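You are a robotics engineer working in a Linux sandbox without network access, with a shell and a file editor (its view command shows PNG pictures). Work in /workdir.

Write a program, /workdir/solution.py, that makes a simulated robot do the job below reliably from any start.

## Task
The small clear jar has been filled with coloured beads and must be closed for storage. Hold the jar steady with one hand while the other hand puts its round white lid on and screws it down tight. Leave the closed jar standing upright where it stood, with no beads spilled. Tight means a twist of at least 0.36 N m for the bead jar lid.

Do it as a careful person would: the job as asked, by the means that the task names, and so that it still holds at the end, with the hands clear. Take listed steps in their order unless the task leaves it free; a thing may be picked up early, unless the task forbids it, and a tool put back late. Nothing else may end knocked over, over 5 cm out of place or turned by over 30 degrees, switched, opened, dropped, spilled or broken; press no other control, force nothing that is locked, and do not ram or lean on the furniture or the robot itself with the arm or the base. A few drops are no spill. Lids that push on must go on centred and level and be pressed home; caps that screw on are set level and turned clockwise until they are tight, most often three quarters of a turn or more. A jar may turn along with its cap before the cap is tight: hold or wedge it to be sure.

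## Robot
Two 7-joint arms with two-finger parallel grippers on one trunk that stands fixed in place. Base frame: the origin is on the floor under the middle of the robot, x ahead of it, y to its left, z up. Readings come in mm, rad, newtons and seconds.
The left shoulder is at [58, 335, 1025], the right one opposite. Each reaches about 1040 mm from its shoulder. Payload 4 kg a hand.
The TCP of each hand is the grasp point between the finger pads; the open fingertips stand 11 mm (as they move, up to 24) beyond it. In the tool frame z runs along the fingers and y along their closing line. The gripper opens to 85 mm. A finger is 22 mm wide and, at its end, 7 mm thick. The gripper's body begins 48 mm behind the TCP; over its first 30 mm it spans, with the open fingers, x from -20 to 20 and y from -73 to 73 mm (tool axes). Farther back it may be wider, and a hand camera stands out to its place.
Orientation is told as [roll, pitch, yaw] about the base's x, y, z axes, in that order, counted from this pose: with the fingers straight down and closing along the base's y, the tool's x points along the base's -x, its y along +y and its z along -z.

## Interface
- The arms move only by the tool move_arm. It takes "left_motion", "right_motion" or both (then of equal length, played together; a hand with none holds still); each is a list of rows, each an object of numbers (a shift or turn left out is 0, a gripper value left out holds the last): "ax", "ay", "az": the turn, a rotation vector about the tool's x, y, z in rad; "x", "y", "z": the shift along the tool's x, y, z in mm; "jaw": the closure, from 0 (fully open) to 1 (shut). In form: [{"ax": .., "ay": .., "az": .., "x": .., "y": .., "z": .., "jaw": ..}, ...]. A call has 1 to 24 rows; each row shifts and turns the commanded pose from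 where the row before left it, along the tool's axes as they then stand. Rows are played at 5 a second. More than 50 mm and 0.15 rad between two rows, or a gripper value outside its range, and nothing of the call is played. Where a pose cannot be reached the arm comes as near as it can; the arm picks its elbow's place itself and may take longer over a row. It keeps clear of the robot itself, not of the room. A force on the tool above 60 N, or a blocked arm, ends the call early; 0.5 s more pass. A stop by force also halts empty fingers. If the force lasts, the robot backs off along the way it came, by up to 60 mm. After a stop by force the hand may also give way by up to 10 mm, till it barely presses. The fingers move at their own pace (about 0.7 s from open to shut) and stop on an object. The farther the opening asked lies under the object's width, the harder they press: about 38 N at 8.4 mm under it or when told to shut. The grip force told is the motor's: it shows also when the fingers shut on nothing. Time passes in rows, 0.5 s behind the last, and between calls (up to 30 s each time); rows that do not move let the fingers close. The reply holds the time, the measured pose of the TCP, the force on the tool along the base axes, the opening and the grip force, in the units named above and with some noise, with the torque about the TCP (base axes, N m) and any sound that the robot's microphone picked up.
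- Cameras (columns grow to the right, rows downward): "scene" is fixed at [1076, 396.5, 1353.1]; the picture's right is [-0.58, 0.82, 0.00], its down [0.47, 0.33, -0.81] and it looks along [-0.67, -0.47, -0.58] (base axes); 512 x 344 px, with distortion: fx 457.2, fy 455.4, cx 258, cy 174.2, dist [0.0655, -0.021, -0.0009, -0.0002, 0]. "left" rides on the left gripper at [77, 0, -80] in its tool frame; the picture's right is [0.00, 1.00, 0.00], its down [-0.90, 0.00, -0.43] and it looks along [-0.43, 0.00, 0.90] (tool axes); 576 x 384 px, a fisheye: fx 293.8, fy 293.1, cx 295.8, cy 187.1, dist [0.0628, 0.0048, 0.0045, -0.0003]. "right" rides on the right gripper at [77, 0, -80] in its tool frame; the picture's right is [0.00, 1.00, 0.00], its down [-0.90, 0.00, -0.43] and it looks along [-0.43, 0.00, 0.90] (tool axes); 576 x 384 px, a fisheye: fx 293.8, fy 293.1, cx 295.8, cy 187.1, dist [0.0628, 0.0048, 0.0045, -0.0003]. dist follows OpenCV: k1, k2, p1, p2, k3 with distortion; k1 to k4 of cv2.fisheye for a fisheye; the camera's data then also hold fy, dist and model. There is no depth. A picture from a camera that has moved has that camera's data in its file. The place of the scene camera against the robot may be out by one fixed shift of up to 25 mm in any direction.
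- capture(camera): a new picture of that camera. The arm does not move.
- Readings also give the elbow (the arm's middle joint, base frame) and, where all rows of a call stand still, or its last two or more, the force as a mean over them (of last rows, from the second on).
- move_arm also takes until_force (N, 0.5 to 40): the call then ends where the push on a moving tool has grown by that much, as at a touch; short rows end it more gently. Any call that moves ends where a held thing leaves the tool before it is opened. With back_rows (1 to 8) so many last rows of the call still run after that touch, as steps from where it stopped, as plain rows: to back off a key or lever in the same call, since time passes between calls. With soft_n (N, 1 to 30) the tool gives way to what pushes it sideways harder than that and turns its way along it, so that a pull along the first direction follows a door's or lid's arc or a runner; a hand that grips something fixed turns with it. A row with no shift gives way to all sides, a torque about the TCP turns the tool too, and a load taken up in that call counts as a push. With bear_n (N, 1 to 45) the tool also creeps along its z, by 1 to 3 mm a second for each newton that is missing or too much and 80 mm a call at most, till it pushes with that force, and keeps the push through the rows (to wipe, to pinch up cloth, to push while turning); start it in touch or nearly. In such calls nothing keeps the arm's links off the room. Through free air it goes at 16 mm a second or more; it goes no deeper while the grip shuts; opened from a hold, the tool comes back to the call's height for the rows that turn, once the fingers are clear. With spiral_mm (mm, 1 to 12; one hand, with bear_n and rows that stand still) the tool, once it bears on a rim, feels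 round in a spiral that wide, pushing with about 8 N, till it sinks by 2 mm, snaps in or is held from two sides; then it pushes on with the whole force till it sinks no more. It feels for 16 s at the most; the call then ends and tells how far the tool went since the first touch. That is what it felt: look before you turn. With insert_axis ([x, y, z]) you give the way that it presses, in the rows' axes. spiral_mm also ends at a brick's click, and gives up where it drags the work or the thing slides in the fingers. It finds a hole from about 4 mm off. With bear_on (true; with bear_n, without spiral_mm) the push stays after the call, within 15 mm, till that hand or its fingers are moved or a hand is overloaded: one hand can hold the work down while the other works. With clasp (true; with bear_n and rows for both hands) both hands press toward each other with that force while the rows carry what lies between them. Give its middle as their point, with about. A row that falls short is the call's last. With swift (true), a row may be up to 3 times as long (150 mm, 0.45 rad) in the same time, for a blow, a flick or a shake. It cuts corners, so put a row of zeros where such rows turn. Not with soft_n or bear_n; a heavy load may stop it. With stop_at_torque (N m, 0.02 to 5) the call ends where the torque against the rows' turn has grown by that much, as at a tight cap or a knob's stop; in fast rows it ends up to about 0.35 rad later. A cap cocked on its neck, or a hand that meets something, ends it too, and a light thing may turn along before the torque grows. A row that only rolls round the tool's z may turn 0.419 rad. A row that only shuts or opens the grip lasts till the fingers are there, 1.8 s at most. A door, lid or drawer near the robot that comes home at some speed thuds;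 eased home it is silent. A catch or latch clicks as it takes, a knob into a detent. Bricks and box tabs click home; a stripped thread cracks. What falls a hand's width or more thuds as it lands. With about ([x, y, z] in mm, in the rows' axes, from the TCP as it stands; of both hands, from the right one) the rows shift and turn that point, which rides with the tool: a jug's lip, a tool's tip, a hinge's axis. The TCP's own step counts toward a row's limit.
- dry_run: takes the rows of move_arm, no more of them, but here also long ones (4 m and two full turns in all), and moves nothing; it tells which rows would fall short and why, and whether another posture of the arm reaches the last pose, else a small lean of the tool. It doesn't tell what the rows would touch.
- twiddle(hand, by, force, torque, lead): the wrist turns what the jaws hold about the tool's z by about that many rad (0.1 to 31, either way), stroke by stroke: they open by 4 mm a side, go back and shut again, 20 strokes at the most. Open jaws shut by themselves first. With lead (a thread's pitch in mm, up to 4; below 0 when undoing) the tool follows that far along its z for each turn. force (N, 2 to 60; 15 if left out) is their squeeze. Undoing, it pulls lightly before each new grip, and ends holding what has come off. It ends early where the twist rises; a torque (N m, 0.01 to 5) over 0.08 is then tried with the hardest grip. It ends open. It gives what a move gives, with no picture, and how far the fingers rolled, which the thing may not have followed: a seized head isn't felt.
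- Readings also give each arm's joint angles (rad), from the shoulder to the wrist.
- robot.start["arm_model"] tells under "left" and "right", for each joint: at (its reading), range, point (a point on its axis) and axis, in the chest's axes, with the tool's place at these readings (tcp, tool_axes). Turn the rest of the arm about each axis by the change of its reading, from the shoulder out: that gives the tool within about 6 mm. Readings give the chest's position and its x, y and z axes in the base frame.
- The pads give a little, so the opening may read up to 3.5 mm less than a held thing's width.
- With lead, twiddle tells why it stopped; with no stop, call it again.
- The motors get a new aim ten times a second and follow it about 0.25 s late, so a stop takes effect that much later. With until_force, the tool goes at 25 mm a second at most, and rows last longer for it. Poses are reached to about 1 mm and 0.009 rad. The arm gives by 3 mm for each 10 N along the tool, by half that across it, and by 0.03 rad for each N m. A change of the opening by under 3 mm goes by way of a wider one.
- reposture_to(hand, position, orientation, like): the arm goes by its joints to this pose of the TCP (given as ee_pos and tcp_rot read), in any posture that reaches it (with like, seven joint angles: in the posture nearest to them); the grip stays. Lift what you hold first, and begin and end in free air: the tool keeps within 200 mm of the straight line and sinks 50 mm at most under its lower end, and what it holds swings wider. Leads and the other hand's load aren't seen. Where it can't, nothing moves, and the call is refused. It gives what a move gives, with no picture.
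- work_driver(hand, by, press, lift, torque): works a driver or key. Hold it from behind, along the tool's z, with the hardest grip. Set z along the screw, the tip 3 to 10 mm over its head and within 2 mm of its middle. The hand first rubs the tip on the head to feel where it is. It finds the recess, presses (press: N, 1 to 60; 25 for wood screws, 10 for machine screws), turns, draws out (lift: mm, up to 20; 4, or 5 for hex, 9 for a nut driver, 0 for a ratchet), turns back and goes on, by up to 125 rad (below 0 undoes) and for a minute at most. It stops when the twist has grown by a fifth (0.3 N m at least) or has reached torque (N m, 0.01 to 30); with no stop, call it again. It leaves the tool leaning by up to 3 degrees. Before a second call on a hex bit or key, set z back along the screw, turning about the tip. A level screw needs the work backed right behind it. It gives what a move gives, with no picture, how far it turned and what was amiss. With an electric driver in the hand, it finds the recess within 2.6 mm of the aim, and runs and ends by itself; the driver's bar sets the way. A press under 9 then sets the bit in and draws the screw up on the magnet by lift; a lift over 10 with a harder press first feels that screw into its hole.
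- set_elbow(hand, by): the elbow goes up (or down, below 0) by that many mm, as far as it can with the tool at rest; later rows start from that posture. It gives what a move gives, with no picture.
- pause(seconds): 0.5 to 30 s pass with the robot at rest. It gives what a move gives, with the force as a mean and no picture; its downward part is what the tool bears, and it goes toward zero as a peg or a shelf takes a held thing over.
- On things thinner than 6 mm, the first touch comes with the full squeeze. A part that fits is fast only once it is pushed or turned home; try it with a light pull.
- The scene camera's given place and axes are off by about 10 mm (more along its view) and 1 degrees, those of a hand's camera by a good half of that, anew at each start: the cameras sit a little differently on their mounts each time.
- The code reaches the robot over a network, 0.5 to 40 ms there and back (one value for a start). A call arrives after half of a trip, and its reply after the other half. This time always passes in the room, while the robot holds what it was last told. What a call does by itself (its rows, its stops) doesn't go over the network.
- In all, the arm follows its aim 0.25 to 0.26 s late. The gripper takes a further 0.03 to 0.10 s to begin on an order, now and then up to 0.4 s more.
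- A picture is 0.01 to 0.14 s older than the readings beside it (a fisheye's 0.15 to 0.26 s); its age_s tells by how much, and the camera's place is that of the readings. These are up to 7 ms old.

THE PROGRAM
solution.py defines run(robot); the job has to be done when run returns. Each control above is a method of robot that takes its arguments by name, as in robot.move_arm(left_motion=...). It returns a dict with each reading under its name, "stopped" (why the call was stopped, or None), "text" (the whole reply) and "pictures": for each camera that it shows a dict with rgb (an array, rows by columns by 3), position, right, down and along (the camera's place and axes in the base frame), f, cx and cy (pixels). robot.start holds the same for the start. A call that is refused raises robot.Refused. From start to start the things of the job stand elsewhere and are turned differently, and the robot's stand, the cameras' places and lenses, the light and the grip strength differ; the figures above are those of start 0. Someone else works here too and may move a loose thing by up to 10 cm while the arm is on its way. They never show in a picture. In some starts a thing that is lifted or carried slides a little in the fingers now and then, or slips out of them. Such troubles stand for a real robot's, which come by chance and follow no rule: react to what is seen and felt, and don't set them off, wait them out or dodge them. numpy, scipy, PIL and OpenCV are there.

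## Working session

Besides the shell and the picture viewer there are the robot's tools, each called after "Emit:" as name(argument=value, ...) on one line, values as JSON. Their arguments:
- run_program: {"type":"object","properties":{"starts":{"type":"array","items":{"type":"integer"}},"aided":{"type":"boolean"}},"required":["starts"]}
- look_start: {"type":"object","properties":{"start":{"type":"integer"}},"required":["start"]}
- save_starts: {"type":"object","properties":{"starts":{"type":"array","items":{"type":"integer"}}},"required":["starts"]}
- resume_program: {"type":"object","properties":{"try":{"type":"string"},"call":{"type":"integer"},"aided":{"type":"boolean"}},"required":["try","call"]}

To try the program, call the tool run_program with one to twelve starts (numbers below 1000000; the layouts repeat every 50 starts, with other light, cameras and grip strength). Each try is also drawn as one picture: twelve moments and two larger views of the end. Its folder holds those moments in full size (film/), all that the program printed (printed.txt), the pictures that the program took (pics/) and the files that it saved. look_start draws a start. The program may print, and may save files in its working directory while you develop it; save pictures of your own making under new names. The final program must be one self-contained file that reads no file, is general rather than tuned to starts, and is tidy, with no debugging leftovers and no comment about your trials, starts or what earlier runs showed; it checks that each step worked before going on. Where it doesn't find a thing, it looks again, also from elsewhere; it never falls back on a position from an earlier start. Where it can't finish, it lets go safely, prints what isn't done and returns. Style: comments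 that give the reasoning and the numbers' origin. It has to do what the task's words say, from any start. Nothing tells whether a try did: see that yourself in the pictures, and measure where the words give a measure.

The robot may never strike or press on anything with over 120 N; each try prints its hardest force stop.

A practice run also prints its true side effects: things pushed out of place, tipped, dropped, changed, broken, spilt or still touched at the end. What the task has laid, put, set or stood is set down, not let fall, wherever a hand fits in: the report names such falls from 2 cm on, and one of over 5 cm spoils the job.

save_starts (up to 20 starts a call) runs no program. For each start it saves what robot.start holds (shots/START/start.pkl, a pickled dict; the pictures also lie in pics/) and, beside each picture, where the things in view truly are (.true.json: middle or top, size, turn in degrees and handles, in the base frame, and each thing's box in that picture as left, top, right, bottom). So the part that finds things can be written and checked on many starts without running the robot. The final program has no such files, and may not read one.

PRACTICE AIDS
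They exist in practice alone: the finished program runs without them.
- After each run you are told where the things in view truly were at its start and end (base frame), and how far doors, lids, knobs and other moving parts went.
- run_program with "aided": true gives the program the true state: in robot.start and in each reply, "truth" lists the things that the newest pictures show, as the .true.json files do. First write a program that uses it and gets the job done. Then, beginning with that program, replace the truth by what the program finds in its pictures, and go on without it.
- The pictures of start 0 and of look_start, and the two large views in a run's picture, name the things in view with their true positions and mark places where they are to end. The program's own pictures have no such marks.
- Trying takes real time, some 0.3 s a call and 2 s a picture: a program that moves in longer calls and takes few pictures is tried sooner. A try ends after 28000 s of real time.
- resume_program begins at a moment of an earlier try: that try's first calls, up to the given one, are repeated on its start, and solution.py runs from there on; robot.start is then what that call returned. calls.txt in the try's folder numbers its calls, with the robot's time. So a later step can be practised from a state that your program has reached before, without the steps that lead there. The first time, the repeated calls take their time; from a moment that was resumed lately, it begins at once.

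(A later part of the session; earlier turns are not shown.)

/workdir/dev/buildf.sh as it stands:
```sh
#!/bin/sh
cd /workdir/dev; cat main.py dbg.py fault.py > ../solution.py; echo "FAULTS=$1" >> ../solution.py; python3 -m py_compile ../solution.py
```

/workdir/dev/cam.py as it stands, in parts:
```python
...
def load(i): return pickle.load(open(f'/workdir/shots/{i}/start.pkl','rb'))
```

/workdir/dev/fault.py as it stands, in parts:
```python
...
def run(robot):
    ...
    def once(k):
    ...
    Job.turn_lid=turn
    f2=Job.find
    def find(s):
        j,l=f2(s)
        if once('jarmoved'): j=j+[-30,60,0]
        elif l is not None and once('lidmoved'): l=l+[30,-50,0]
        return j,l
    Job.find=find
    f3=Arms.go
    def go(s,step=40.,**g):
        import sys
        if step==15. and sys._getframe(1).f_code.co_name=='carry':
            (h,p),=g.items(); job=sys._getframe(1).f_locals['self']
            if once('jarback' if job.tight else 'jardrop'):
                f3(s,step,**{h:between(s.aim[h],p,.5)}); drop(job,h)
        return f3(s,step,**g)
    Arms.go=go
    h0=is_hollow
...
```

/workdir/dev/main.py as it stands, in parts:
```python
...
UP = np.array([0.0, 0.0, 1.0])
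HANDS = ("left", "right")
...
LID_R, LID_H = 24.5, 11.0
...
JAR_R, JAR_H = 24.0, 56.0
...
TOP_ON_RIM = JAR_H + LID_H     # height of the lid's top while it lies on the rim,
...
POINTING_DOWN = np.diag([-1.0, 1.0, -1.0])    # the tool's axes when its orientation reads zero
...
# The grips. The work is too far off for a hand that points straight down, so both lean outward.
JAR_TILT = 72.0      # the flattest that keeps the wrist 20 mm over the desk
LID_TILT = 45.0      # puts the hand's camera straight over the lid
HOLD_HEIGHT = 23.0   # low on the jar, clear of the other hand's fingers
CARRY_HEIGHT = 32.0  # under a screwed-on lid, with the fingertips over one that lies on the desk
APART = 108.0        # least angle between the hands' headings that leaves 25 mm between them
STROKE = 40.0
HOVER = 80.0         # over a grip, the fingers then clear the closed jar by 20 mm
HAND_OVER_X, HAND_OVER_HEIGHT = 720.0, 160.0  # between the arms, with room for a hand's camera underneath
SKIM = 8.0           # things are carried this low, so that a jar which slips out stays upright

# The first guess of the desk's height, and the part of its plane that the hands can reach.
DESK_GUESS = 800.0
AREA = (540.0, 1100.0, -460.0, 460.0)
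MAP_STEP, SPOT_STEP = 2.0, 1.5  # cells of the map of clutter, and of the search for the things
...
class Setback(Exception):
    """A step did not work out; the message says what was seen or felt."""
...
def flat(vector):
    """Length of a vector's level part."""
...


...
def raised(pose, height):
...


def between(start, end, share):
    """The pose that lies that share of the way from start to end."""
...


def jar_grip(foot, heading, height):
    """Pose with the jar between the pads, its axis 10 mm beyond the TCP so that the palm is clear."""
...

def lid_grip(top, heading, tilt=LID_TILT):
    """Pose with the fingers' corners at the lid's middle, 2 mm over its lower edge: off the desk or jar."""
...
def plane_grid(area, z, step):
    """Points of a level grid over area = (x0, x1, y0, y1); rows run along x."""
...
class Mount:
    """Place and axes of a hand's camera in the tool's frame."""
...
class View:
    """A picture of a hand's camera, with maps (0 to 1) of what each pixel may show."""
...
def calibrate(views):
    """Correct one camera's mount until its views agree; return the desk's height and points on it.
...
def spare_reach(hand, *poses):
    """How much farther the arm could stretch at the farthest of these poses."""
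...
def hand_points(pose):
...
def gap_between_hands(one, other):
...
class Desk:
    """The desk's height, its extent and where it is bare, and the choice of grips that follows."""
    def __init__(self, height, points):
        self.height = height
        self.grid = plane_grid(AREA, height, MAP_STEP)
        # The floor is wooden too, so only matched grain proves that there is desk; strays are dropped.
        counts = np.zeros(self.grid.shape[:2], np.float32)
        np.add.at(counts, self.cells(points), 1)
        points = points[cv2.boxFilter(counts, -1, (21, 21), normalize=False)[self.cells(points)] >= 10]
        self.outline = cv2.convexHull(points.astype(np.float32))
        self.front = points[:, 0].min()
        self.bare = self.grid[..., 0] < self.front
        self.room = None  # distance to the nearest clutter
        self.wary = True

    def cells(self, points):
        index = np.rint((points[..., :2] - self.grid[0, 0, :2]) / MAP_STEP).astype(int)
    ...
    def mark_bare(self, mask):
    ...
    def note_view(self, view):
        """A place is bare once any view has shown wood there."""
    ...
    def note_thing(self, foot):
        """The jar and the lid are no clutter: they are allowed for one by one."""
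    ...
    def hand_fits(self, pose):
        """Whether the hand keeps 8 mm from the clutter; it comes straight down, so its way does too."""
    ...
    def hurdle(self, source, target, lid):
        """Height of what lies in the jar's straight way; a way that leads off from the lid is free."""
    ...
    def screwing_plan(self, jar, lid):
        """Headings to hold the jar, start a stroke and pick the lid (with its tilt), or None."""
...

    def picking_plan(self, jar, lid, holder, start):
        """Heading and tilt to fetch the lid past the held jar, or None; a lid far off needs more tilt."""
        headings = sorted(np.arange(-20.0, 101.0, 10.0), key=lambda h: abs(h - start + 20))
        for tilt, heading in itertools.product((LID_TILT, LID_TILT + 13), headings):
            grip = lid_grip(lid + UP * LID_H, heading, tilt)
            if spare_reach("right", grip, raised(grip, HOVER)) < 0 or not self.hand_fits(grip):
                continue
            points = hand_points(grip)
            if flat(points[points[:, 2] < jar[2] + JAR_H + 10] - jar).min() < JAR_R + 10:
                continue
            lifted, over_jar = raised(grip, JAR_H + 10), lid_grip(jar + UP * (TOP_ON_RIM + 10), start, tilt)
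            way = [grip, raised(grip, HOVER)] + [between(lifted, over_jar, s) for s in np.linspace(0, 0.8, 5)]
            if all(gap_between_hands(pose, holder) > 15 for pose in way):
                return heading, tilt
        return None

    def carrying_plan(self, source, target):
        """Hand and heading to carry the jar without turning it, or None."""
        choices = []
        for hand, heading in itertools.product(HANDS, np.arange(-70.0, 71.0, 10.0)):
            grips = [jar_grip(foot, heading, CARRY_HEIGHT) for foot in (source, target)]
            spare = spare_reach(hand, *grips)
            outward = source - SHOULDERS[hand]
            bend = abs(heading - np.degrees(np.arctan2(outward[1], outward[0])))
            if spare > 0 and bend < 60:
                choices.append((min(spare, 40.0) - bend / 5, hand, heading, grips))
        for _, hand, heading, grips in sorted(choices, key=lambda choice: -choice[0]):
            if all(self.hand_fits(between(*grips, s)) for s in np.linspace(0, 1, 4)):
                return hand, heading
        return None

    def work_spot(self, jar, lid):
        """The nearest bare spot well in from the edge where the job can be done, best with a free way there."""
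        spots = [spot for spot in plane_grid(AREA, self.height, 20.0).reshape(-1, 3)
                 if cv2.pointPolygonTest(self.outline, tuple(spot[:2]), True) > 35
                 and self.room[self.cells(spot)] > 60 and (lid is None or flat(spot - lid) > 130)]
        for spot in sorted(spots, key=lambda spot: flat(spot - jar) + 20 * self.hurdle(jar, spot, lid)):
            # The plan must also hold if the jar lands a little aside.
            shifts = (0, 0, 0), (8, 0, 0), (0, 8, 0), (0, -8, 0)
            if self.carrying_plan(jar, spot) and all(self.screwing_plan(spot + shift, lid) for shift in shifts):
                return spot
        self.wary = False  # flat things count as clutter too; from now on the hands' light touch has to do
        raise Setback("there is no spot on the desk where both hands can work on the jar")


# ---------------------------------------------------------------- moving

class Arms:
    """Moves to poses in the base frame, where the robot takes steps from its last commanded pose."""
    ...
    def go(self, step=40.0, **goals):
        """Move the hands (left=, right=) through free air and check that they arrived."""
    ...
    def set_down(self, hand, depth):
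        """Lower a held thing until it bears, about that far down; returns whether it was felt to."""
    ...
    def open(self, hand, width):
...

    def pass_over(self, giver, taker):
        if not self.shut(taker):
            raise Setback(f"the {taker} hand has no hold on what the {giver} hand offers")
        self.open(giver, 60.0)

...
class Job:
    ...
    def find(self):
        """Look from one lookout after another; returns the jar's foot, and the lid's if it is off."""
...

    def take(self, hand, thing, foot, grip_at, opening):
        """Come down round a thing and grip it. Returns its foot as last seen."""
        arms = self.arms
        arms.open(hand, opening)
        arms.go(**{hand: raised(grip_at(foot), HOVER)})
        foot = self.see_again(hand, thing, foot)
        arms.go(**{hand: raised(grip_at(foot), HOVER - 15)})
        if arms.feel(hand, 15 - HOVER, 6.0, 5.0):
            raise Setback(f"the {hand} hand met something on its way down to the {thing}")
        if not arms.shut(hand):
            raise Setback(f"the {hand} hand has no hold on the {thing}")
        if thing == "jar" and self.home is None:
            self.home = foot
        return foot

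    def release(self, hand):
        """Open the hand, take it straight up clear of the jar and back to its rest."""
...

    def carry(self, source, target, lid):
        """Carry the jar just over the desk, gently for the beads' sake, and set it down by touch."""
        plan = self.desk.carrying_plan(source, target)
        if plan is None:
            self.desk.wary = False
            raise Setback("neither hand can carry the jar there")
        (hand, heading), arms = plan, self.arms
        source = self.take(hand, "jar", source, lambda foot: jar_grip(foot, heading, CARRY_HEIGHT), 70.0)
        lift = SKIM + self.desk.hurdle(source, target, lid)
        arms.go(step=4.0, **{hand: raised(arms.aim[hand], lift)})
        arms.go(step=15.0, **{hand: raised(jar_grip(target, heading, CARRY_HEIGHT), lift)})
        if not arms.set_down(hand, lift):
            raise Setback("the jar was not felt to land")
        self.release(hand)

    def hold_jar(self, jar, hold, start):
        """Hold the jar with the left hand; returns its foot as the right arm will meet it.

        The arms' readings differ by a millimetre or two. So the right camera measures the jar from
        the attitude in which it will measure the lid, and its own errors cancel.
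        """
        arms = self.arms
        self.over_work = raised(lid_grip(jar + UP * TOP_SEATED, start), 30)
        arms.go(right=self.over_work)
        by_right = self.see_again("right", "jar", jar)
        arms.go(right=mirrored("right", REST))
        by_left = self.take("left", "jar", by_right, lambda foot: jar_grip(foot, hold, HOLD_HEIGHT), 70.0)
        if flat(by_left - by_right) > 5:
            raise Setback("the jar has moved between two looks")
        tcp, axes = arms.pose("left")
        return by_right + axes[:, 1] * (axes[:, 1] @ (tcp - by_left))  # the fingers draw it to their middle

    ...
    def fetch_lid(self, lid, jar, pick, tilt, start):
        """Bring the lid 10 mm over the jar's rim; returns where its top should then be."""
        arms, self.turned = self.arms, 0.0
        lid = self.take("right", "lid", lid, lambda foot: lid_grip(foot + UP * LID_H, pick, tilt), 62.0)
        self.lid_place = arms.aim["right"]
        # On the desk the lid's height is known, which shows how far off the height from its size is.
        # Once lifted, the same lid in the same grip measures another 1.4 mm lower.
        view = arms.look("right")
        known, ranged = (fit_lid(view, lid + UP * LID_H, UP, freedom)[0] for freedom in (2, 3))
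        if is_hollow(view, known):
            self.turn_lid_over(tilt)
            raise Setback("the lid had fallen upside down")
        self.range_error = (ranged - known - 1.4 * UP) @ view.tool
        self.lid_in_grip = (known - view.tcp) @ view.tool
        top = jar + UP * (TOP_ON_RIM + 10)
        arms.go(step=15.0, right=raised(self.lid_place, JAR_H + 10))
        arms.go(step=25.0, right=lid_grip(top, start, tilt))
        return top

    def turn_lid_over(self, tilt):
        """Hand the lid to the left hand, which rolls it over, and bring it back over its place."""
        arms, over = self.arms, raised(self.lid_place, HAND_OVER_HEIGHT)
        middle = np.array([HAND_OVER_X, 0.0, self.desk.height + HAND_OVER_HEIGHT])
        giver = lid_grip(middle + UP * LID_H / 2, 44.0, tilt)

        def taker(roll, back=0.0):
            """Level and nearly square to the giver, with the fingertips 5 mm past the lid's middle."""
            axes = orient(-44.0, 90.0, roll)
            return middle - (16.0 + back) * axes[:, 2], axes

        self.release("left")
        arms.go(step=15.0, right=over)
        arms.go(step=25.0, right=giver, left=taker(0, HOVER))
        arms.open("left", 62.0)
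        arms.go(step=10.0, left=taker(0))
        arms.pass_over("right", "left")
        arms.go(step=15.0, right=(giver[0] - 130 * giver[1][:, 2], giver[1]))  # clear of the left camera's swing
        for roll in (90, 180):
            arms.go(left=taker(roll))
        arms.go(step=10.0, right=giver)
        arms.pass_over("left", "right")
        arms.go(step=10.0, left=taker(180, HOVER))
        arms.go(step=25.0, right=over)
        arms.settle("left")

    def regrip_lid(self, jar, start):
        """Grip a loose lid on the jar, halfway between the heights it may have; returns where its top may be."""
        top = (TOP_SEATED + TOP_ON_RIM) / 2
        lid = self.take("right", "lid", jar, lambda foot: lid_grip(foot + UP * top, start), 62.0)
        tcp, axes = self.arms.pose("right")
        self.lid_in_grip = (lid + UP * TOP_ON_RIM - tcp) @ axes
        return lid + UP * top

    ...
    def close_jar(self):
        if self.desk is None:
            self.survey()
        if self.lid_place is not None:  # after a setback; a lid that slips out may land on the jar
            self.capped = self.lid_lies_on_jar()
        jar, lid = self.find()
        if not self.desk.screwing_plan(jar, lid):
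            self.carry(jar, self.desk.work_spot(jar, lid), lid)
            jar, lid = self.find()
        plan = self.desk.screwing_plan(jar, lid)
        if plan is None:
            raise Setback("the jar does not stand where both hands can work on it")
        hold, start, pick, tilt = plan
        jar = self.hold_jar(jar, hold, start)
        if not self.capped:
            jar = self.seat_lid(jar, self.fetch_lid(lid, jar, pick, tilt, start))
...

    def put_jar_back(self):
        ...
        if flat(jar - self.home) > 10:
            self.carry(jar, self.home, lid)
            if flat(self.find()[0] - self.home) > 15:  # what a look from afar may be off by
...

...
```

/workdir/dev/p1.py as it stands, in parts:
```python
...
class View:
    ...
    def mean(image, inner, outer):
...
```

```bash
cd /workdir/dev; cat mkdesks.py; cat > t47.py <<'E'
import pickle,sys,numpy as np
from main import *
L=pickle.load(open('../runs/026_start154/log.pkl','rb'))
mounts={};views=[]
def mk(e):
    h=e['cam']; r=e['last']
    pose=(np.array(r[h+'_ee_pos'],float),Rotation.from_euler('xyz',r[h+'_tcp_rot']).as_matrix()@POINTING_DOWN)
    if h not in mounts: mounts[h]=Mount(e['pic'],pose)
    return View(e['pic'],pose,mounts[h])
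V=[mk(e) for e in L[:14]]
hs,ps=zip(*(calibrate(V[i:12:2]) for i in (0,1)))
desk=Desk(np.mean(hs),np.vstack(ps))
for v in V: desk.note_view(v)
h=desk.height
for p in ([870,126,h],[869,-39,h],[801,97,h],[830,42,h]): desk.note_thing(np.array(p))
jar,lid=np.array([801.6,96.8,h]),np.array([829.6,42.3,h])
print('front',desk.front)
print(desk.screwing_plan(jar,lid))
xs=np.arange(700,900,20.); print('      ',xs)
for y in np.arange(300,-260,-20.):
    row=''
    for x in xs:
        s=np.array([x,y,h])
        if cv2.pointPolygonTest(desk.outline,(x,y),True)<=35: c='.'
        elif desk.room[desk.cells(s)]<=60: c='r'
        elif flat(s-lid)<=130: c='l' if not desk.screwing_plan(s,lid) else 'L'
        elif not desk.screwing_plan(s,None): c='n'
        elif not desk.screwing_plan(s,lid): c='p'
        elif not desk.carrying_plan(jar,s): c='c'
        else: c='#'
        row+='    '+c
    print('%5d'%y,row)
E
python3 t47.py
```

```text
import sys,glob,pickle,os,numpy as np
from multiprocessing import Pool
from main import *
R0=np.diag([-1.,1,-1])
def one(run):
    log=pickle.load(open(f'{run}/log.pkl','rb')); V={};hs=[];ps=[];T={}
    for cam in HANDS:
        out=[];m=None
        for e in log:
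            if e['cam']!=cam or len(out)==6: continue
            s=e['last']; pose=np.array(s[cam+'_ee_pos']),Rotation.from_euler('xyz',s[cam+'_tcp_rot']).as_matrix()@R0
            if m is None: m=Mount(e['pic'],pose)
            out.append(View(e['pic'],pose,m))
            for t in e['read'].get('truth',[]): T.setdefault(t['name'],np.array(t['centre']))
        h,p=calibrate(out); hs.append(h); ps.append(p); V[cam]=out
    d=Desk(np.mean(hs),np.vstack(ps))
    for v in V['left']+V['right']: d.note_view(v)
    return run.split('/')[-1],dict(h=np.mean(hs),points=np.vstack(ps),bare=d.bare,jar=T['bead jar'],lid=T['bead jar lid'])
if __name__=='__main__':
    runs=[r for a in sys.argv[1:] for r in sorted(glob.glob('/workdir/runs/%s_start*'%a)) if os.path.exists(r+'/log.pkl')]
    with Pool(2) as P: out=dict(P.map(one,runs))
    pickle.dump(out,open('/workdir/dev/desks.pkl','wb')); print(len(out))
front 740.1204055875887
None
       [700. 720. 740. 760. 780. 800. 820. 840. 860. 880.]
  300     .    .    .    .    .    n    n    n    n    n
  280     .    .    .    .    .    n    n    n    n    n
  260     .    .    .    .    n    n    n    n    n    n
  240     .    .    .    .    n    n    n    n    n    n
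  220     .    .    .    .    n    n    n    n    n    n
  200     .    .    .    .    n    n    n    n    n    n
  180     .    .    .    .    #    n    n    n    n    n
  160     .    .    .    .    L    l    l    l    l    l
  140     .    .    .    .    L    l    l    l    l    l
  120     .    .    .    .    L    L    l    l    l    l
  100     .    .    .    .    L    l    l    l    l    l
   80     .    .    .    .    l    l    l    l    l    l
   60     .    .    .    .    l    l    l    l    l    l
   40     .    .    .    .    l    l    l    l    l    l
   20     .    .    .    .    l    l    l    l    l    l
    0     .    .    .    .    l    l    l    l    l    l
  -20     .    .    .    .    l    l    l    l    l    l
  -40     .    .    .    .    l    l    l    l    l    l
  -60     .    .    .    .    l    l    l    l    l    l
  -80     .    .    .    .    p    l    l    l    l    n
 -100     .    .    .    .    p    p    p    n    n    n
 -120     .    .    .    .    p    p    p    n    n    n
 -140     .    .    .    .    p    p    p    n    n    n
 -160     .    .    .    .    p    p    n    n    n    n
 -180     .    .    .    .    p    p    n    n    n    n
 -200     .    .    .    .    p    p    n    n    n    n
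 -220     .    .    .    .    p    p    n    n    n    n
 -240     .    .    .    .    p    p    n    n    n    n
```

```bash
cd /workdir/dev; python3 - <<'E'
s=open('main.py').read()
old=s[s.index('    def work_spot(self, jar, lid):'):s.index('        self.wary = False  # flat things count')]
new='''    def work_spot(self, jar, lid):
        """The nearest bare spot well in from the edge where the job can be done.

        Best are those with a free way there, and with room for both hands side by side at jar and lid.
        """
        def from_lid(spot):
            return np.inf if lid is None else flat(spot - lid)

        spots = [spot for spot in plane_grid(AREA, self.height, 20.0).reshape(-1, 3)
                 if cv2.pointPolygonTest(self.outline, tuple(spot[:2]), True) > 35
                 and self.room[self.cells(spot)] > 60 and from_lid(spot) > JAR_R + LID_R + 20]
        spots.sort(key=lambda spot: (from_lid(spot) < 130, flat(spot - jar) + 20 * self.hurdle(jar, spot, lid)))
        for aside, spot in itertools.product((8, 3), spots):  # the plan must also hold if the jar lands aside
            shifts = (0, 0, 0), (aside, 0, 0), (0, aside, 0), (0, -aside, 0)
            if self.carrying_plan(jar, spot) and all(self.screwing_plan(spot + shift, lid) for shift in shifts):
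                return spot
'''
open('main.py','w').write(s.replace(old,new))
E
cat > t48.py <<'E'
import pickle,time,sys,numpy as np
from main import *
from multiprocessing import Pool
D=pickle.load(open('desks.pkl','rb'))
def case(a):
    k,seed=a; d=D[k]; rng=np.random.default_rng(seed)
    desk=Desk(d['h'],d['points']); desk.mark_bare(d['bare'])
    jar,lid=np.r_[d['jar'][:2],d['h']],np.r_[d['lid'][:2],d['h']]
    desk.note_thing(jar); desk.note_thing(lid)
    edge=round((lid[0]-170)/50)*50+35
    j=jar if desk.screwing_plan(jar,lid) else desk.work_spot(jar,lid)
    while True:
        an=rng.uniform(0,6.28); l=j+rng.uniform(52,130)*np.array([np.cos(an),np.sin(an),0])
        if l[0]>edge+20: break
    desk.note_thing(j); desk.note_thing(l); t=time.time(); res=''
    for tr in range(2):
        try:
            if desk.screwing_plan(j,l): res+='here'; spot=j; break
            spot=desk.work_spot(j,l); res+='carry%d'%desk.hurdle(j,spot,l)
            break
        except Setback: res+='unwary '
    return k,res,j[:2].round(),(l-j)[:2].round(),edge,round(time.time()-t,1)
if __name__=='__main__':
    with Pool(4) as P: out=P.map(case,[(k,i*100+n) for i,k in enumerate(D) for n in range(12)])
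    import collections
    print(collections.Counter((o[4],o[1]) for o in out)); print('max t',max(o[-1] for o in out))
    for o in out:
        if 'unwary' in o[1]: print(o)
E
time python3 t48.py | cut -c1-400 | head -50
```

```text
Still running in the background as job /tmp/bash_jobs.1000/6744f6742e8b (pid 5280).
```

```bash
nproc; ps aux --sort=-%cpu | head -8 | cut -c1-150; cat /tmp/bash_jobs.1000/6744f6742e8b/stdout; cd /workdir/dev; python3 -c "
import pickle;print(len(pickle.load(open('desks.pkl','rb'))))"
```

```text
2
USER       PID %CPU %MEM    VSZ   RSS TTY      STAT START   TIME COMMAND
root         1  0.5  0.3  65612 13396 ?        S<Ll 12:18   1:19 /process_api --firecracker-init --addr 0.0.0.0:2024 --max-ws-buffer-size 32768 --bloc
root      4787  0.5  0.0      0     0 ?        I    15:43   0:11 [kdamond.0]
36
```

```bash
kill -- -$(cat /tmp/bash_jobs.1000/6744f6742e8b/pid); cd /workdir/dev; sed -i 's/with Pool(4) as P: out=P.map(case,\[(k,i\*100+n) for i,k in enumerate(D) for n in range(12)\])/with Pool(2) as P:\n        out=[]\n        for o in P.imap_unordered(case,[(k,i*100+n) for n in range(3) for i,k in enumerate(D)]):\n            out.append(o)\n            if o[-1]>3 or "unw" in o[1]: print(o,flush=True)/' t48.py; export OMP_NUM_THREADS=1 OPENBLAS_NUM_THREADS=1; time timeout 400 python3 t48.py | cut -c1-400 | head -50
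```

```text
('021_start69', 'unwary unwary ', array([780., 160.]), array([31., 95.]), 735, 8.8)
('021_start70', 'carry0', array([700.,  20.]), array([-43., 105.]), 635, 15.0)
('021_start71', 'unwary unwary ', array([800.,  40.]), array([12., 51.]), 735, 11.8)
('021_start72', 'carry11', array([740.,  20.]), array([-3., 72.]), 685, 8.5)
('021_start73', 'unwary unwary ', array([778.,  76.]), array([111.,  56.]), 735, 7.8)
('021_start76', 'unwary unwary ', array([760., 200.]), array([24., 65.]), 685, 17.7)
('022_start100', 'carry0', array([734., 176.]), array([-52., -27.]), 635, 19.0)
('021_start75', 'unwary unwary ', array([740., 200.]), array([-22., 109.]), 685, 37.9)
('022_start102', 'unwary unwary ', array([780., 160.]), array([130.,   6.]), 735, 6.6)
('022_start104', 'unwary unwary ', array([800., 100.]), array([-13.,  72.]), 735, 13.0)
('022_start103', 'unwary unwary ', array([760., 200.]), array([55., 21.]), 635, 21.6)
('022_start107', 'carry11', array([800.,   0.]), array([ 23., 100.]), 685, 6.4)
('022_start106', 'unwary unwary ', array([800.,  60.]), array([  9., 117.]), 735, 11.7)
('022_start108', 'unwary unwary ', array([780., 160.]), array([90., 15.]), 735, 8.2)
('023_start119', 'unwary unwary ', array([780., 160.]), array([ 40., 113.]), 735, 7.2)
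('023_start120', 'carry11', array([700.,  20.]), array([ -1., 117.]), 635, 15.1)
('021_start67', 'carry0', array([780., 160.]), array([94., -6.]), 685, 4.0)
('021_start69', 'unwary unwary ', array([780., 160.]), array([111.,  42.]), 735, 6.3)
('022_start77', 'unwary unwary ', array([738., 110.]), array([-38., 120.]), 635, 59.4)
('021_start73', 'unwary unwary ', array([778.,  76.]), array([66., 37.]), 735, 11.3)
('021_start76', 'carry0', array([760., 200.]), array([ 44., -37.]), 685, 6.6)
('021_start75', 'unwary unwary ', array([740., 200.]), array([ 45., 110.]), 685, 11.0)
('022_start101', 'unwary unwary ', array([800., 100.]), array([116.,  22.]), 735, 6.6)
('022_start103', 'unwary unwary ', array([760., 200.]), array([ 68., 109.]), 635, 5.9)
('022_start100', 'carry0', array([734., 176.]), array([-63.,  23.]), 635, 19.4)
('022_start104', 'unwary unwary ', array([800., 100.]), array([ 16., 108.]), 735, 9.8)
('022_start108', 'unwary unwary ', array([780., 160.]), array([113.,  -1.]), 735, 7.1)
('022_start77', 'carry0', array([738., 110.]), array([68., 55.]), 635, 9.3)
('023_start110', 'unwary unwary ', array([800., 100.]), array([36., 40.]), 735, 11.2)
('023_start111', 'carry11', array([700.,  20.]), array([17., 86.]), 635, 11.6)
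('023_start112', 'carry11', array([682.,  92.]), array([75., 33.]), 635, 10.4)
('023_start113', 'unwary unwary ', array([780.,  60.]), array([-20.,  71.]), 735, 15.1)
('023_start117', 'unwary unwary ', array([780., 160.]), array([73., 17.]), 685, 15.0)
('021_start65', 'carry11', array([800.,  40.]), array([-5., 75.]), 685, 6.1)
('023_start119', 'unwary unwary ', array([780., 160.]), array([ 73., -12.]), 735, 9.7)
('021_start66', 'carry0', array([792., 135.]), array([52., 82.]), 635, 6.1)
('021_start69', 'unwary unwary ', array([780., 160.]), array([-11., 119.]), 735, 10.5)
('021_start70', 'carry11', array([700.,  20.]), array([52., 63.]), 635, 10.0)
('021_start67', 'unwary unwary ', array([780., 160.]), array([-49.,  71.]), 685, 40.5)
('021_start71', 'unwary unwary ', array([800.,  40.]), array([-16., 120.]), 735, 13.8)
('021_start72', 'carry11', array([740.,  20.]), array([48., 46.]), 685, 7.2)
('021_start74', 'unwary unwary ', array([800.,  60.]), array([ 37., 117.]), 735, 9.6)
('021_start76', 'carry0', array([760., 200.]), array([-54., -15.]), 685, 10.9)
('022_start101', 'unwary unwary ', array([800., 100.]), array([ 9., 96.]), 735, 11.8)
('022_start100', 'unwary carry0', array([734., 176.]), array([76., 23.]), 635, 27.7)
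('023_start111', 'carry0', array([700.,  20.]), array([92., 56.]), 635, 3.5)
('022_start77', 'carry11', array([738., 110.]), array([33., 43.]), 635, 10.4)
('023_start113', 'unwary unwary ', array([780.,  60.]), array([40., 86.]), 735, 11.7)
('023_start112', 'carry0', array([682.,  92.]), array([-19.,  70.]), 635, 22.9)
('023_start118', 'unwary unwary ', array([800., 100.]), array([-17.,  74.]), 735, 13.7)
real	6m13.964s
user	12m17.466s
sys	0m0.399s
```

```bash
cd /workdir/dev; python3 - <<'E'
s=open('main.py').read()
def rep(a,b,n=1):
    global s
    assert s.count(a)==n,(a,s.count(a)); s=s.replace(a,b)
old=s[s.index('    def picking_plan(self'):s.index('    def carrying_plan(self')]
new='''    def lid_in_reach(self, hand, lid, heading, tilt, jar):
        """Whether that hand can grip the lid on the desk that way, 10 mm clear of the jar."""
        grip = lid_grip(lid + UP * LID_H, heading, tilt)
        if spare_reach(hand, grip, raised(grip, HOVER)) < 0 or not self.hand_fits(grip):
            return False
        points = hand_points(grip)
        return flat(points[points[:, 2] < jar[2] + JAR_H + 10] - jar).min() > JAR_R + 10

    def picking_plan(self, jar, lid, holder, start):
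        """Heading and tilt to fetch the lid past the held jar, or None."""
        headings = sorted(np.arange(-20.0, 101.0, 10.0), key=lambda h: abs(h - start + 20))
        for tilt, heading in itertools.product((LID_TILT, FAR_TILT), headings):
            if not self.lid_in_reach("right", lid, heading, tilt, jar):
                continue
            grip = lid_grip(lid + UP * LID_H, heading, tilt)
            lifted, over_jar = raised(grip, JAR_H + 10), lid_grip(jar + UP * (TOP_ON_RIM + 10), start, tilt)
            way = [grip, raised(grip, HOVER)] + [between(lifted, over_jar, s) for s in np.linspace(0, 0.8, 5)]
            if all(gap_between_hands(pose, holder) > 15 for pose in way):
                return heading, tilt
        return None

    def lid_moving_plan(self, source, target, jar):
        """Hand, heading and tilt to move the lid on the desk, or None."""
        headings = sorted(np.arange(-70.0, 71.0, 10.0), key=abs)
        for tilt, heading, hand in itertools.product((LID_TILT, FAR_TILT), headings, HANDS):
            if all(self.lid_in_reach(hand, foot, heading, tilt, jar) for foot in (source, target)):
                return hand, heading, tilt
        return None

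'''
rep(old,new)
rep('''LID_TILT = 45.0      # puts the hand's camera straight over the lid
''','''LID_TILT = 45.0      # puts the hand's camera straight over the lid
FAR_TILT = 58.0      # reaches 45 mm farther, for a lid that lies far off
''')
open('main.py','w').write(s)
E
python3 - <<'E'
s=open('/workdir/dev/t48.py').read()
s=s.replace("            spot=desk.work_spot(j,l); res+=","            p=desk.lid_moving_plan(l,lid,j)\n            if p: res+='lid'+p[0]; break\n            spot=desk.work_spot(j,l); res+=")
open('/workdir/dev/t48.py','w').write(s)
E
export OMP_NUM_THREADS=1 OPENBLAS_NUM_THREADS=1; time timeout 500 python3 t48.py | cut -c1-700 | head -40
```

```text
('021_start71', 'unwary unwary ', array([800.,  40.]), array([12., 51.]), 735, 12.5)
('022_start108', 'unwary unwary ', array([780., 160.]), array([90., 15.]), 735, 9.3)
('022_start103', 'unwary unwary ', array([760., 200.]), array([55., 21.]), 635, 24.7)
('021_start67', 'carry0', array([780., 160.]), array([94., -6.]), 685, 4.5)
('021_start76', 'carry0', array([760., 200.]), array([ 44., -37.]), 685, 8.2)
('021_start73', 'unwary unwary ', array([778.,  76.]), array([66., 37.]), 735, 12.3)
('023_start110', 'unwary unwary ', array([800., 100.]), array([36., 40.]), 735, 13.1)
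('023_start112', 'carry11', array([682.,  92.]), array([75., 33.]), 635, 12.9)
('023_start119', 'unwary unwary ', array([780., 160.]), array([ 73., -12.]), 735, 10.5)
('023_start117', 'unwary unwary ', array([780., 160.]), array([73., 17.]), 685, 16.8)
('021_start72', 'carry11', array([740.,  20.]), array([48., 46.]), 685, 7.0)
('022_start77', 'carry11', array([738., 110.]), array([33., 43.]), 635, 11.9)
('022_start100', 'unwary carry0', array([734., 176.]), array([76., 23.]), 635, 31.7)
Counter({(735, 'lidleft'): 16, (735, 'here'): 15, (685, 'here'): 12, (635, 'lidleft'): 12, (685, 'lidleft'): 12, (735, 'carry0'): 8, (635, 'here'): 5, (735, 'unwary unwary '): 5, (635, 'carry0'): 5, (685, 'lidright'): 4, (735, 'lidright'): 3, (685, 'carry0'): 3, (635, 'carry11'): 2, (635, 'unwary unwary '): 1, (685, 'unwary unwary '): 1, (685, 'carry11'): 1, (735, 'carry11'): 1, (635, 'lidright'): 1, (635, 'unwary carry0'): 1})
max t 31.7
('021_start71', 'unwary unwary ', array([800.,  40.]), array([12., 51.]), 735, 12.5)
('022_start108', 'unwary unwary ', array([780., 160.]), array([90., 15.]), 735, 9.3)
('022_start103', 'unwary unwary ', array([760., 200.]), array([55., 21.]), 635, 24.7)
('021_start73', 'unwary unwary ', array([778.,  76.]), array([66., 37.]), 735, 12.3)
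('023_start110', 'unwary unwary ', array([800., 100.]), array([36., 40.]), 735, 13.1)
('023_start119', 'unwary unwary ', array([780., 160.]), array([ 73., -12.]), 735, 10.5)
('023_start117', 'unwary unwary ', array([780., 160.]), array([73., 17.]), 685, 16.8)
('022_start100', 'unwary carry0', array([734., 176.]), array([76., 23.]), 635, 31.7)
real	1m57.205s
user	3m48.464s
sys	0m0.428s
```

```bash
cd /workdir/dev; python3 - <<'E'
s=open('main.py').read()
def rep(a,b,n=1):
    global s
    assert s.count(a)==n,(a,s.count(a)); s=s.replace(a,b)
old=s[s.index('    def lid_moving_plan(self'):s.index('    def carrying_plan(self')]
new='''    def lid_moving_plan(self, jar, lid):
        """Hand, heading and tilt to bring a lid that has rolled off back home, if that helps; else None."""
        if lid is None or flat(lid - self.lid_home) < 20 or not self.screwing_plan(jar, self.lid_home):
            return None
        headings = sorted(np.arange(-70.0, 71.0, 10.0), key=abs)
        for tilt, heading, hand in itertools.product((LID_TILT, FAR_TILT), headings, HANDS):
            if all(self.lid_in_reach(hand, foot, heading, tilt, jar) for foot in (lid, self.lid_home)):
                return hand, heading, tilt
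        return None

'''
rep(old,new)
rep('def carrying_plan(','def jar_moving_plan(')
rep('''        self.room = None  # distance to the nearest clutter
        self.wary = True
''','''        self.room = None      # distance to the nearest clutter
        self.wary = True      # the hands are kept off the clutter
        self.lid_home = None  # where the lid was first seen
''')
rep('''            shifts = (0, 0, 0), (aside, 0, 0), (0, aside, 0), (0, -aside, 0)
            if self.carrying_plan(jar, spot) and all(self.screwing_plan(spot + shift, lid) for shift in shifts):
                return spot
''','''            if self.jar_moving_plan(jar, spot) and all(
                    self.screwing_plan(place, lid) or self.lid_moving_plan(place, lid)
                    for place in spot + aside * np.array([[0, 0, 0], [1, 0, 0], [0, 1, 0], [0, -1, 0]])):
                return spot
''')
old=s[s.index('    def carry(self, source'):s.index('    def hold_jar(self')]
new='''    def carry(self, hand, thing, source, target, grip_at, lift):
        """Carry a thing that high over the desk, gently for the beads' sake, and set it down by touch."""
        arms = self.arms
        self.take(hand, thing, source, grip_at)
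        arms.go(step=4.0, **{hand: raised(arms.aim[hand], lift)})
        arms.go(step=15.0, **{hand: raised(grip_at(target), lift)})
        if not arms.set_down(hand, lift):
            raise Setback(f"the {thing} was not felt to land")
        self.release(hand)

    def move_jar(self, jar, target, lid):
        plan = self.desk.jar_moving_plan(jar, target)
        if plan is None:
            self.desk.wary = False
            raise Setback("neither hand can carry the jar there")
        hand, heading = plan
        self.carry(hand, "jar", jar, target, lambda foot: jar_grip(foot, heading, CARRY_HEIGHT),
                   SKIM + self.desk.hurdle(jar, target, lid))

    def arrange(self):
        """Find the things and move them until the job can be done; returns their feet and its plan."""
        desk = self.desk
        for _ in range(3):
            jar, lid = self.find()
            desk.lid_home = lid if desk.lid_home is None else desk.lid_home
            if plan := desk.screwing_plan(jar, lid):
                return jar, lid, plan
            if plan := desk.lid_moving_plan(jar, lid):
                hand, heading, tilt = plan
                self.carry(hand, "lid", lid, desk.lid_home, lambda foot: lid_grip(foot + UP * LID_H, heading, tilt),
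                           JAR_H + 10)
            else:
                self.move_jar(jar, desk.work_spot(jar, lid), lid)
        raise Setback("the jar and the lid do not lie where both hands can work on them")

'''
rep(old,new)
rep('''    def take(self, hand, thing, foot, grip_at, opening):''','''    def take(self, hand, thing, foot, grip_at):''')
rep('''        arms.open(hand, opening)
        arms.go(**{hand: raised(grip_at(foot), HOVER)})''','''        arms.open(hand, OPENINGS[thing])
        arms.go(**{hand: raised(grip_at(foot), HOVER)})''')
rep('jar_grip(foot, hold, HOLD_HEIGHT), 70.0)','jar_grip(foot, hold, HOLD_HEIGHT))')
rep('lid_grip(foot + UP * LID_H, pick, tilt), 62.0)','lid_grip(foot + UP * LID_H, pick, tilt))')
rep('lid_grip(foot + UP * top, start), 62.0)','lid_grip(foot + UP * top, start))')
rep('arms.open("left", 62.0)','arms.open("left", OPENINGS["lid"])')
old=s[s.index('        jar, lid = self.find()\n        if not self.desk.screwing_plan(jar, lid):'):s.index('        jar = self.hold_jar(jar, hold, start)')]
rep(old,'        jar, lid, (hold, start, pick, tilt) = self.arrange()\n')
rep('            self.carry(jar, self.home, lid)','            self.move_jar(jar, self.home, lid)')
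old=s[s.index('JAR_TILT = 72.0'):s.index('# The first guess of the desk')]
new='''JAR_TILT = 72.0      # the flattest that keeps the wrist 20 mm over the desk
LID_TILT = 45.0      # puts the hand's camera straight over the lid
FAR_TILT = 58.0      # reaches 45 mm farther, for a lid that lies far off
HOLD_HEIGHT = 23.0   # low on the jar, clear of the other hand's fingers
CARRY_HEIGHT = 32.0  # under a screwed-on lid, with the fingertips over one that lies on the desk
APART = 108.0        # least angle between the hands' headings that leaves 25 mm between them
STROKE = 40.0        # of the screwing; as much as both arms can reach on top of that angle
HOVER = 80.0         # over a grip, the fingers then clear the closed jar by 20 mm
SKIM = 8.0           # the jar is carried this low, so that it stays upright if it slips out
OPENINGS = {"jar": 70.0, "lid": 62.0}  # 11 and 6 mm to spare on either side
HAND_OVER = np.array([720.0, 0.0, 160.0])  # between the arms, with room over the desk for a hand's camera

'''
rep(old,new)
rep('''        arms, over = self.arms, raised(self.lid_place, HAND_OVER_HEIGHT)
        middle = np.array([HAND_OVER_X, 0.0, self.desk.height + HAND_OVER_HEIGHT])
''','''        arms, over = self.arms, raised(self.lid_place, HAND_OVER[2])
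        middle = HAND_OVER + UP * self.desk.height
''')
rep('''    def pass_over(self, giver, taker):
''','''    def pass_over(self, giver, taker):
        """The giver lets go only once the taker has a hold."""
''')
open('main.py','w').write(s)
E
python3 - <<'E'
s=open('/workdir/dev/t48.py').read()
a=s.index("    for tr in range(2):"); b=s.index("    return k,res")
s=s[:a]+'''    for tr in range(4):
        try:
            if desk.screwing_plan(j,l): res+='ok'; break
            p=desk.lid_moving_plan(j,l)
            if p: res+='lid'+p[0][0]+' '; l2=l; l=lid; continue
            spot=desk.work_spot(j,l); res+='carry%d '%desk.hurdle(j,spot,l); j=spot
        except Setback: res+='unwary '
'''+s[b:]
s=s.replace("    edge=round","    desk.lid_home=lid\n    edge=round").replace("Counter((o[4],o[1])","Counter((o[1])")
open('/workdir/dev/t48.py','w').write(s)
E
export OMP_NUM_THREADS=1 OPENBLAS_NUM_THREADS=1; time timeout 500 python3 t48.py | cut -c1-700 | head -40
```

```text
('021_start71', 'carry0 lidl ok', array([780.,   0.]), array([ 90., -90.]), 735, 4.3)
('022_start101', 'carry0 ok', array([780., 140.]), array([ 72., -69.]), 735, 4.0)
('022_start104', 'carry0 ok', array([780., 160.]), array([ 83., -65.]), 735, 4.1)
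('021_start72', 'carry11 ok', array([740., 140.]), array([ 48., -74.]), 685, 9.7)
Counter({'lidl ok': 40, 'ok': 32, 'carry0 ok': 11, 'carry0 lidl ok': 9, 'lidr ok': 8, 'carry0 lidr ok': 5, 'carry11 ok': 2, 'carry11 lidr ok': 1})
max t 9.7
real	0m34.917s
user	1m8.353s
sys	0m0.319s
```

```bash
cd /workdir/dev; python3 - <<'E'
s=open('fault.py').read()
s=s.replace("    f3=Arms.go\n","""    f5=Job.hold_jar
    def hj(s,jar,hold,start):
        for nm,off in dict(lleft=[10,110,0],lback=[60,25,0],lfront=[-20,70,0],ldiag=[45,50,0]).items():
            if once(nm):
                t=jar+off; l=s.desk.lid_home
                for tilt,h,hand in itertools.product((45.,58.),sorted(np.arange(-70.,71,10),key=abs),HANDS):
                    if all(s.desk.lid_in_reach(hand,f,h,tilt,jar) for f in (l,t)):
                        s.carry(hand,'lid',l,t,lambda f:lid_grip(f+UP*LID_H,h,tilt),66.); raise Setback('injected move %s %s %s'%(hand,h,tilt))
                print('could not inject',nm)
        return f5(s,jar,hold,start)
    Job.hold_jar=hj
    f3=Arms.go
""")
s=s.replace("if step==15. and sys._getframe(1).f_code.co_name=='carry':","if step==15. and sys._getframe(1).f_code.co_name=='carry' and sys._getframe(1).f_locals['thing']=='jar':")
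open('fault.py','w').write(s)
E
cd ..; sh dev/buildf.sh "{154:'edge',166:'lleft',167:'lleft',168:'lback',169:'lback',170:'lfront',171:'ldiag',172:'ldiag',173:'edge',174:'edge',175:'beside',176:'rim'}"
```

```text
(no output)
```

Emit:
run_program(starts=[154,166,167,168,169,170,171,172,173,174,175,176], aided=true)

```text
start 154: the program ran to its end; ended at 466 s after 269 calls; force stops 0; side effects: none; picture: runs/027_start154/film.png
truly, at the start (base frame, mm): bead jar middle [872.0, 130.0, 828.0], turned -127.0 degrees
truly, at the end (base frame, mm): bead jar middle [875.0, 128.0, 828.0], turned -133.0 degrees; bead jar lid middle [875.0, 128.0, 854.0], turned -93.0 degrees
truly, parts that move: stamping press lid turns from 0 (shut) to 181 (open) degrees: 181 at the start, 181 to 181 on the way, 181 at the end
cwd /workdir/runs/027_start154 fault edge
Setback: injected drop
Setback: the lid had fallen upside down
The lid is tight: 0.57 N m after 272 degrees.
Done: the closed jar stands in its place.
calls 269 t 465.7

start 166: the program ran to its end; ended at 209 s after 148 calls; force stops 0; side effects: none; picture: runs/027_start166/film.png
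truly, at the start (base frame, mm): bead jar middle [792.0, 135.0, 828.0], turned -104.0 degrees; bead jar lid middle [770.0, -40.0, 805.0], turned -90.0 degrees
truly, at the end (base frame, mm): bead jar middle [791.0, 134.0, 828.0], turned -106.0 degrees; bead jar lid middle [791.0, 134.0, 854.0], turned 26.0 degrees; cleaning cloth middle [805.0, -674.0, 803.0], its own corners [[696.0, -577.0, 803.0], [705.0, -772.0, 803.0], [901.0, -764.0, 806.0], [893.0, -570.0, 803.0]], 100% lying open
truly, parts that move: stamping press lid turns from 0 (shut) to 181 (open) degrees: 181 at the start, 181 to 181 on the way, 181 at the end
cwd /workdir/runs/027_start166 fault lleft
Setback: a hand does not reach its pose
The lid is tight: 0.60 N m after 266 degrees.
Done: the closed jar stands in its place.
calls 148 t 208.6

start 167: the program ran to its end; ended at 530 s after 349 calls; force stops 0; side effects: none; picture: runs/027_start167/film.png
truly, at the start (base frame, mm): bead jar middle [858.0, 208.0, 828.0], turned 37.0 degrees; bead jar lid middle [820.0, -140.0, 805.0], turned -90.0 degrees
truly, at the end (base frame, mm): bead jar middle [852.0, 205.0, 828.0], turned 77.0 degrees; bead jar lid middle [852.0, 205.0, 854.0], turned 57.0 degrees
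truly, parts that move: stamping press lid turns from 0 (shut) to 181 (open) degrees: 181 at the start, 181 to 181 on the way, 181 at the end; embosser crank turns from 0 (shut) to 360 (open) degrees: 0 at the start, 0 to 0 on the way, 0 at the end
cwd /workdir/runs/027_start167 fault lleft
Setback: injected move left -10.0 45.0
Setback: a move was stopped: stopped in row 17 (left hand): the held thing left the tool; the commanded pose is now the measured one
Setback: the lid had fallen upside down
The lid is tight: 0.57 N m after 263 degrees.
Setback: the jar does not stand in its place
Done: the closed jar stands in its place.
calls 349 t 530.2

start 168: the program ran to its end; ended at 237 s after 155 calls; force stops 0; side effects: none; picture: runs/027_start168/film.png
truly, at the start (base frame, mm): bead jar middle [893.0, 142.0, 828.0], turned 137.0 degrees
truly, at the end (base frame, mm): bead jar middle [895.0, 142.0, 828.0], turned 135.0 degrees; bead jar lid middle [895.0, 142.0, 854.0], turned 25.0 degrees
truly, parts that move: stamping press lid turns from 0 (shut) to 181 (open) degrees: 181 at the start, 181 to 181 on the way, 181 at the end
cwd /workdir/runs/027_start168 fault lback
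could not inject lback
The lid is tight: 0.62 N m after 267 degrees.
Done: the closed jar stands in its place.
calls 155 t 236.9

start 169: the program ran to its end; ended at 244 s after 162 calls; force stops 0; side effects: none; picture: runs/027_start169/film.png
truly, at the start (base frame, mm): bead jar middle [899.0, 218.0, 828.0], turned -4.0 degrees
truly, at the end (base frame, mm): bead jar middle [898.0, 218.0, 828.0], turned -5.0 degrees; bead jar lid middle [898.0, 218.0, 854.0], turned 28.0 degrees
truly, parts that move: stamping press lid turns from 0 (shut) to 181 (open) degrees: 181 at the start, 181 to 181 on the way, 181 at the end
cwd /workdir/runs/027_start169 fault lback
could not inject lback
The lid is tight: 0.58 N m after 265 degrees.
Done: the closed jar stands in its place.
calls 162 t 243.5

start 170: the program ran to its end; ended at 267 s after 180 calls; force stops 0; side effects: none; picture: runs/027_start170/film.png
truly, at the start (base frame, mm): bead jar middle [689.0, -107.0, 828.0], turned -162.0 degrees; bead jar lid middle [770.0, -90.0, 805.0], turned -90.0 degrees
truly, at the end (base frame, mm): bead jar middle [689.0, -106.0, 828.0], turned -163.0 degrees; bead jar lid middle [689.0, -106.0, 854.0], turned 24.0 degrees; grey ink pad lid middle [929.0, -122.0, 820.0], turned 2.0 degrees
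truly, parts that move: stamping press lid turns from 0 (shut) to 181 (open) degrees: 181 at the start, 181 to 181 on the way, 181 at the end
cwd /workdir/runs/027_start170 fault lfront
Setback: a move was stopped: stopped in row 15 (left hand): the held thing left the tool; the commanded pose is now the measured one
The lid is tight: 0.63 N m after 266 degrees.
Done: the closed jar stands in its place.
calls 180 t 267.0

start 171: the program ran to its end; ended at 242 s after 156 calls; force stops 0; side effects: none; picture: runs/027_start171/film.png
truly, at the start (base frame, mm): bead jar middle [940.0, -67.0, 828.0], turned 60.0 degrees
truly, at the end (base frame, mm): bead jar middle [936.0, -65.0, 828.0], turned 63.0 degrees
truly, parts that move: stamping press lid turns from 0 (shut) to 181 (open) degrees: 181 at the start, 181 to 181 on the way, 181 at the end
cwd /workdir/runs/027_start171 fault ldiag
could not inject ldiag
The lid is tight: 0.56 N m after 264 degrees.
Done: the closed jar stands in its place.
calls 156 t 241.8

start 172: the program ran to its end; ended at 253 s after 179 calls; force stops 0; side effects: none; picture: runs/027_start172/film.png
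truly, at the start (base frame, mm): bead jar middle [783.0, -184.0, 828.0], turned 96.0 degrees
truly, at the end (base frame, mm): bead jar middle [783.0, -183.0, 828.0], turned 100.0 degrees; bead jar lid middle [783.0, -183.0, 854.0], turned 38.0 degrees
truly, parts that move: stamping press lid turns from 0 (shut) to 181 (open) degrees: 181 at the start, 181 to 181 on the way, 181 at the end
cwd /workdir/runs/027_start172 fault ldiag
could not inject ldiag
The lid is tight: 0.58 N m after 264 degrees.
Done: the closed jar stands in its place.
calls 179 t 252.5

start 173: the program ran to its end; ended at 368 s after 216 calls; force stops 0; side effects: none; picture: runs/027_start173/film.png
truly, at the start (base frame, mm): bead jar middle [778.0, 76.0, 828.0], turned 82.0 degrees
truly, at the end (base frame, mm): bead jar middle [779.0, 77.0, 828.0], turned 73.0 degrees; bead jar lid middle [779.0, 77.0, 854.0], turned -92.0 degrees
truly, parts that move: stamping press lid turns from 0 (shut) to 181 (open) degrees: 181 at the start, 181 to 181 on the way, 181 at the end
cwd /workdir/runs/027_start173 fault edge
Setback: injected drop
Setback: the lid had fallen upside down
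The lid is tight: 0.59 N m after 275 degrees.
Done: the closed jar stands in its place.
calls 216 t 368.1

start 174: the program ran to its end; ended at 489 s after 319 calls; force stops 0; side effects: none; picture: runs/027_start174/film.png
truly, at the start (base frame, mm): bead jar middle [915.0, 52.0, 828.0], turned 2.0 degrees
truly, at the end (base frame, mm): bead jar middle [916.0, 54.0, 828.0], turned -1.0 degrees
truly, parts that move: stamping press lid turns from 0 (shut) to 181 (open) degrees: 181 at the start, 181 to 181 on the way, 181 at the end
cwd /workdir/runs/027_start174 fault edge
Setback: injected drop
Setback: the lid had fallen upside down
The lid is tight: 0.61 N m after 269 degrees.
Done: the closed jar stands in its place.
calls 319 t 489.3

start 175: the program ran to its end; ended at 403 s after 243 calls; force stops 0; side effects: none; picture: runs/027_start175/film.png
truly, at the start (base frame, mm): bead jar middle [706.0, 268.0, 828.0], turned 41.0 degrees
truly, at the end (base frame, mm): bead jar middle [708.0, 268.0, 828.0], turned 43.0 degrees; bead jar lid middle [708.0, 268.0, 854.0], turned -44.0 degrees
truly, parts that move: stamping press lid turns from 0 (shut) to 181 (open) degrees: 181 at the start, 181 to 181 on the way, 181 at the end
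cwd /workdir/runs/027_start175 fault beside
Setback: injected drop
Setback: the lid had fallen upside down
The lid is tight: 0.58 N m after 265 degrees.
Done: the closed jar stands in its place.
calls 243 t 402.8

start 176: the program ran to its end; ended at 291 s after 185 calls; force stops 0; side effects: none; picture: runs/027_start176/film.png
truly, at the start (base frame, mm): bead jar middle [792.0, 214.0, 828.0], turned -112.0 degrees
truly, at the end (base frame, mm): bead jar middle [793.0, 213.0, 828.0], turned -112.0 degrees; bead jar lid middle [793.0, 213.0, 854.0], turned 34.0 degrees
truly, parts that move: stamping press lid turns from 0 (shut) to 181 (open) degrees: 181 at the start, 181 to 181 on the way, 181 at the end
cwd /workdir/runs/027_start176 fault rim
Setback: injected drop
The lid is tight: 0.56 N m after 264 degrees.
Done: the closed jar stands in its place.
calls 185 t 291.5
```

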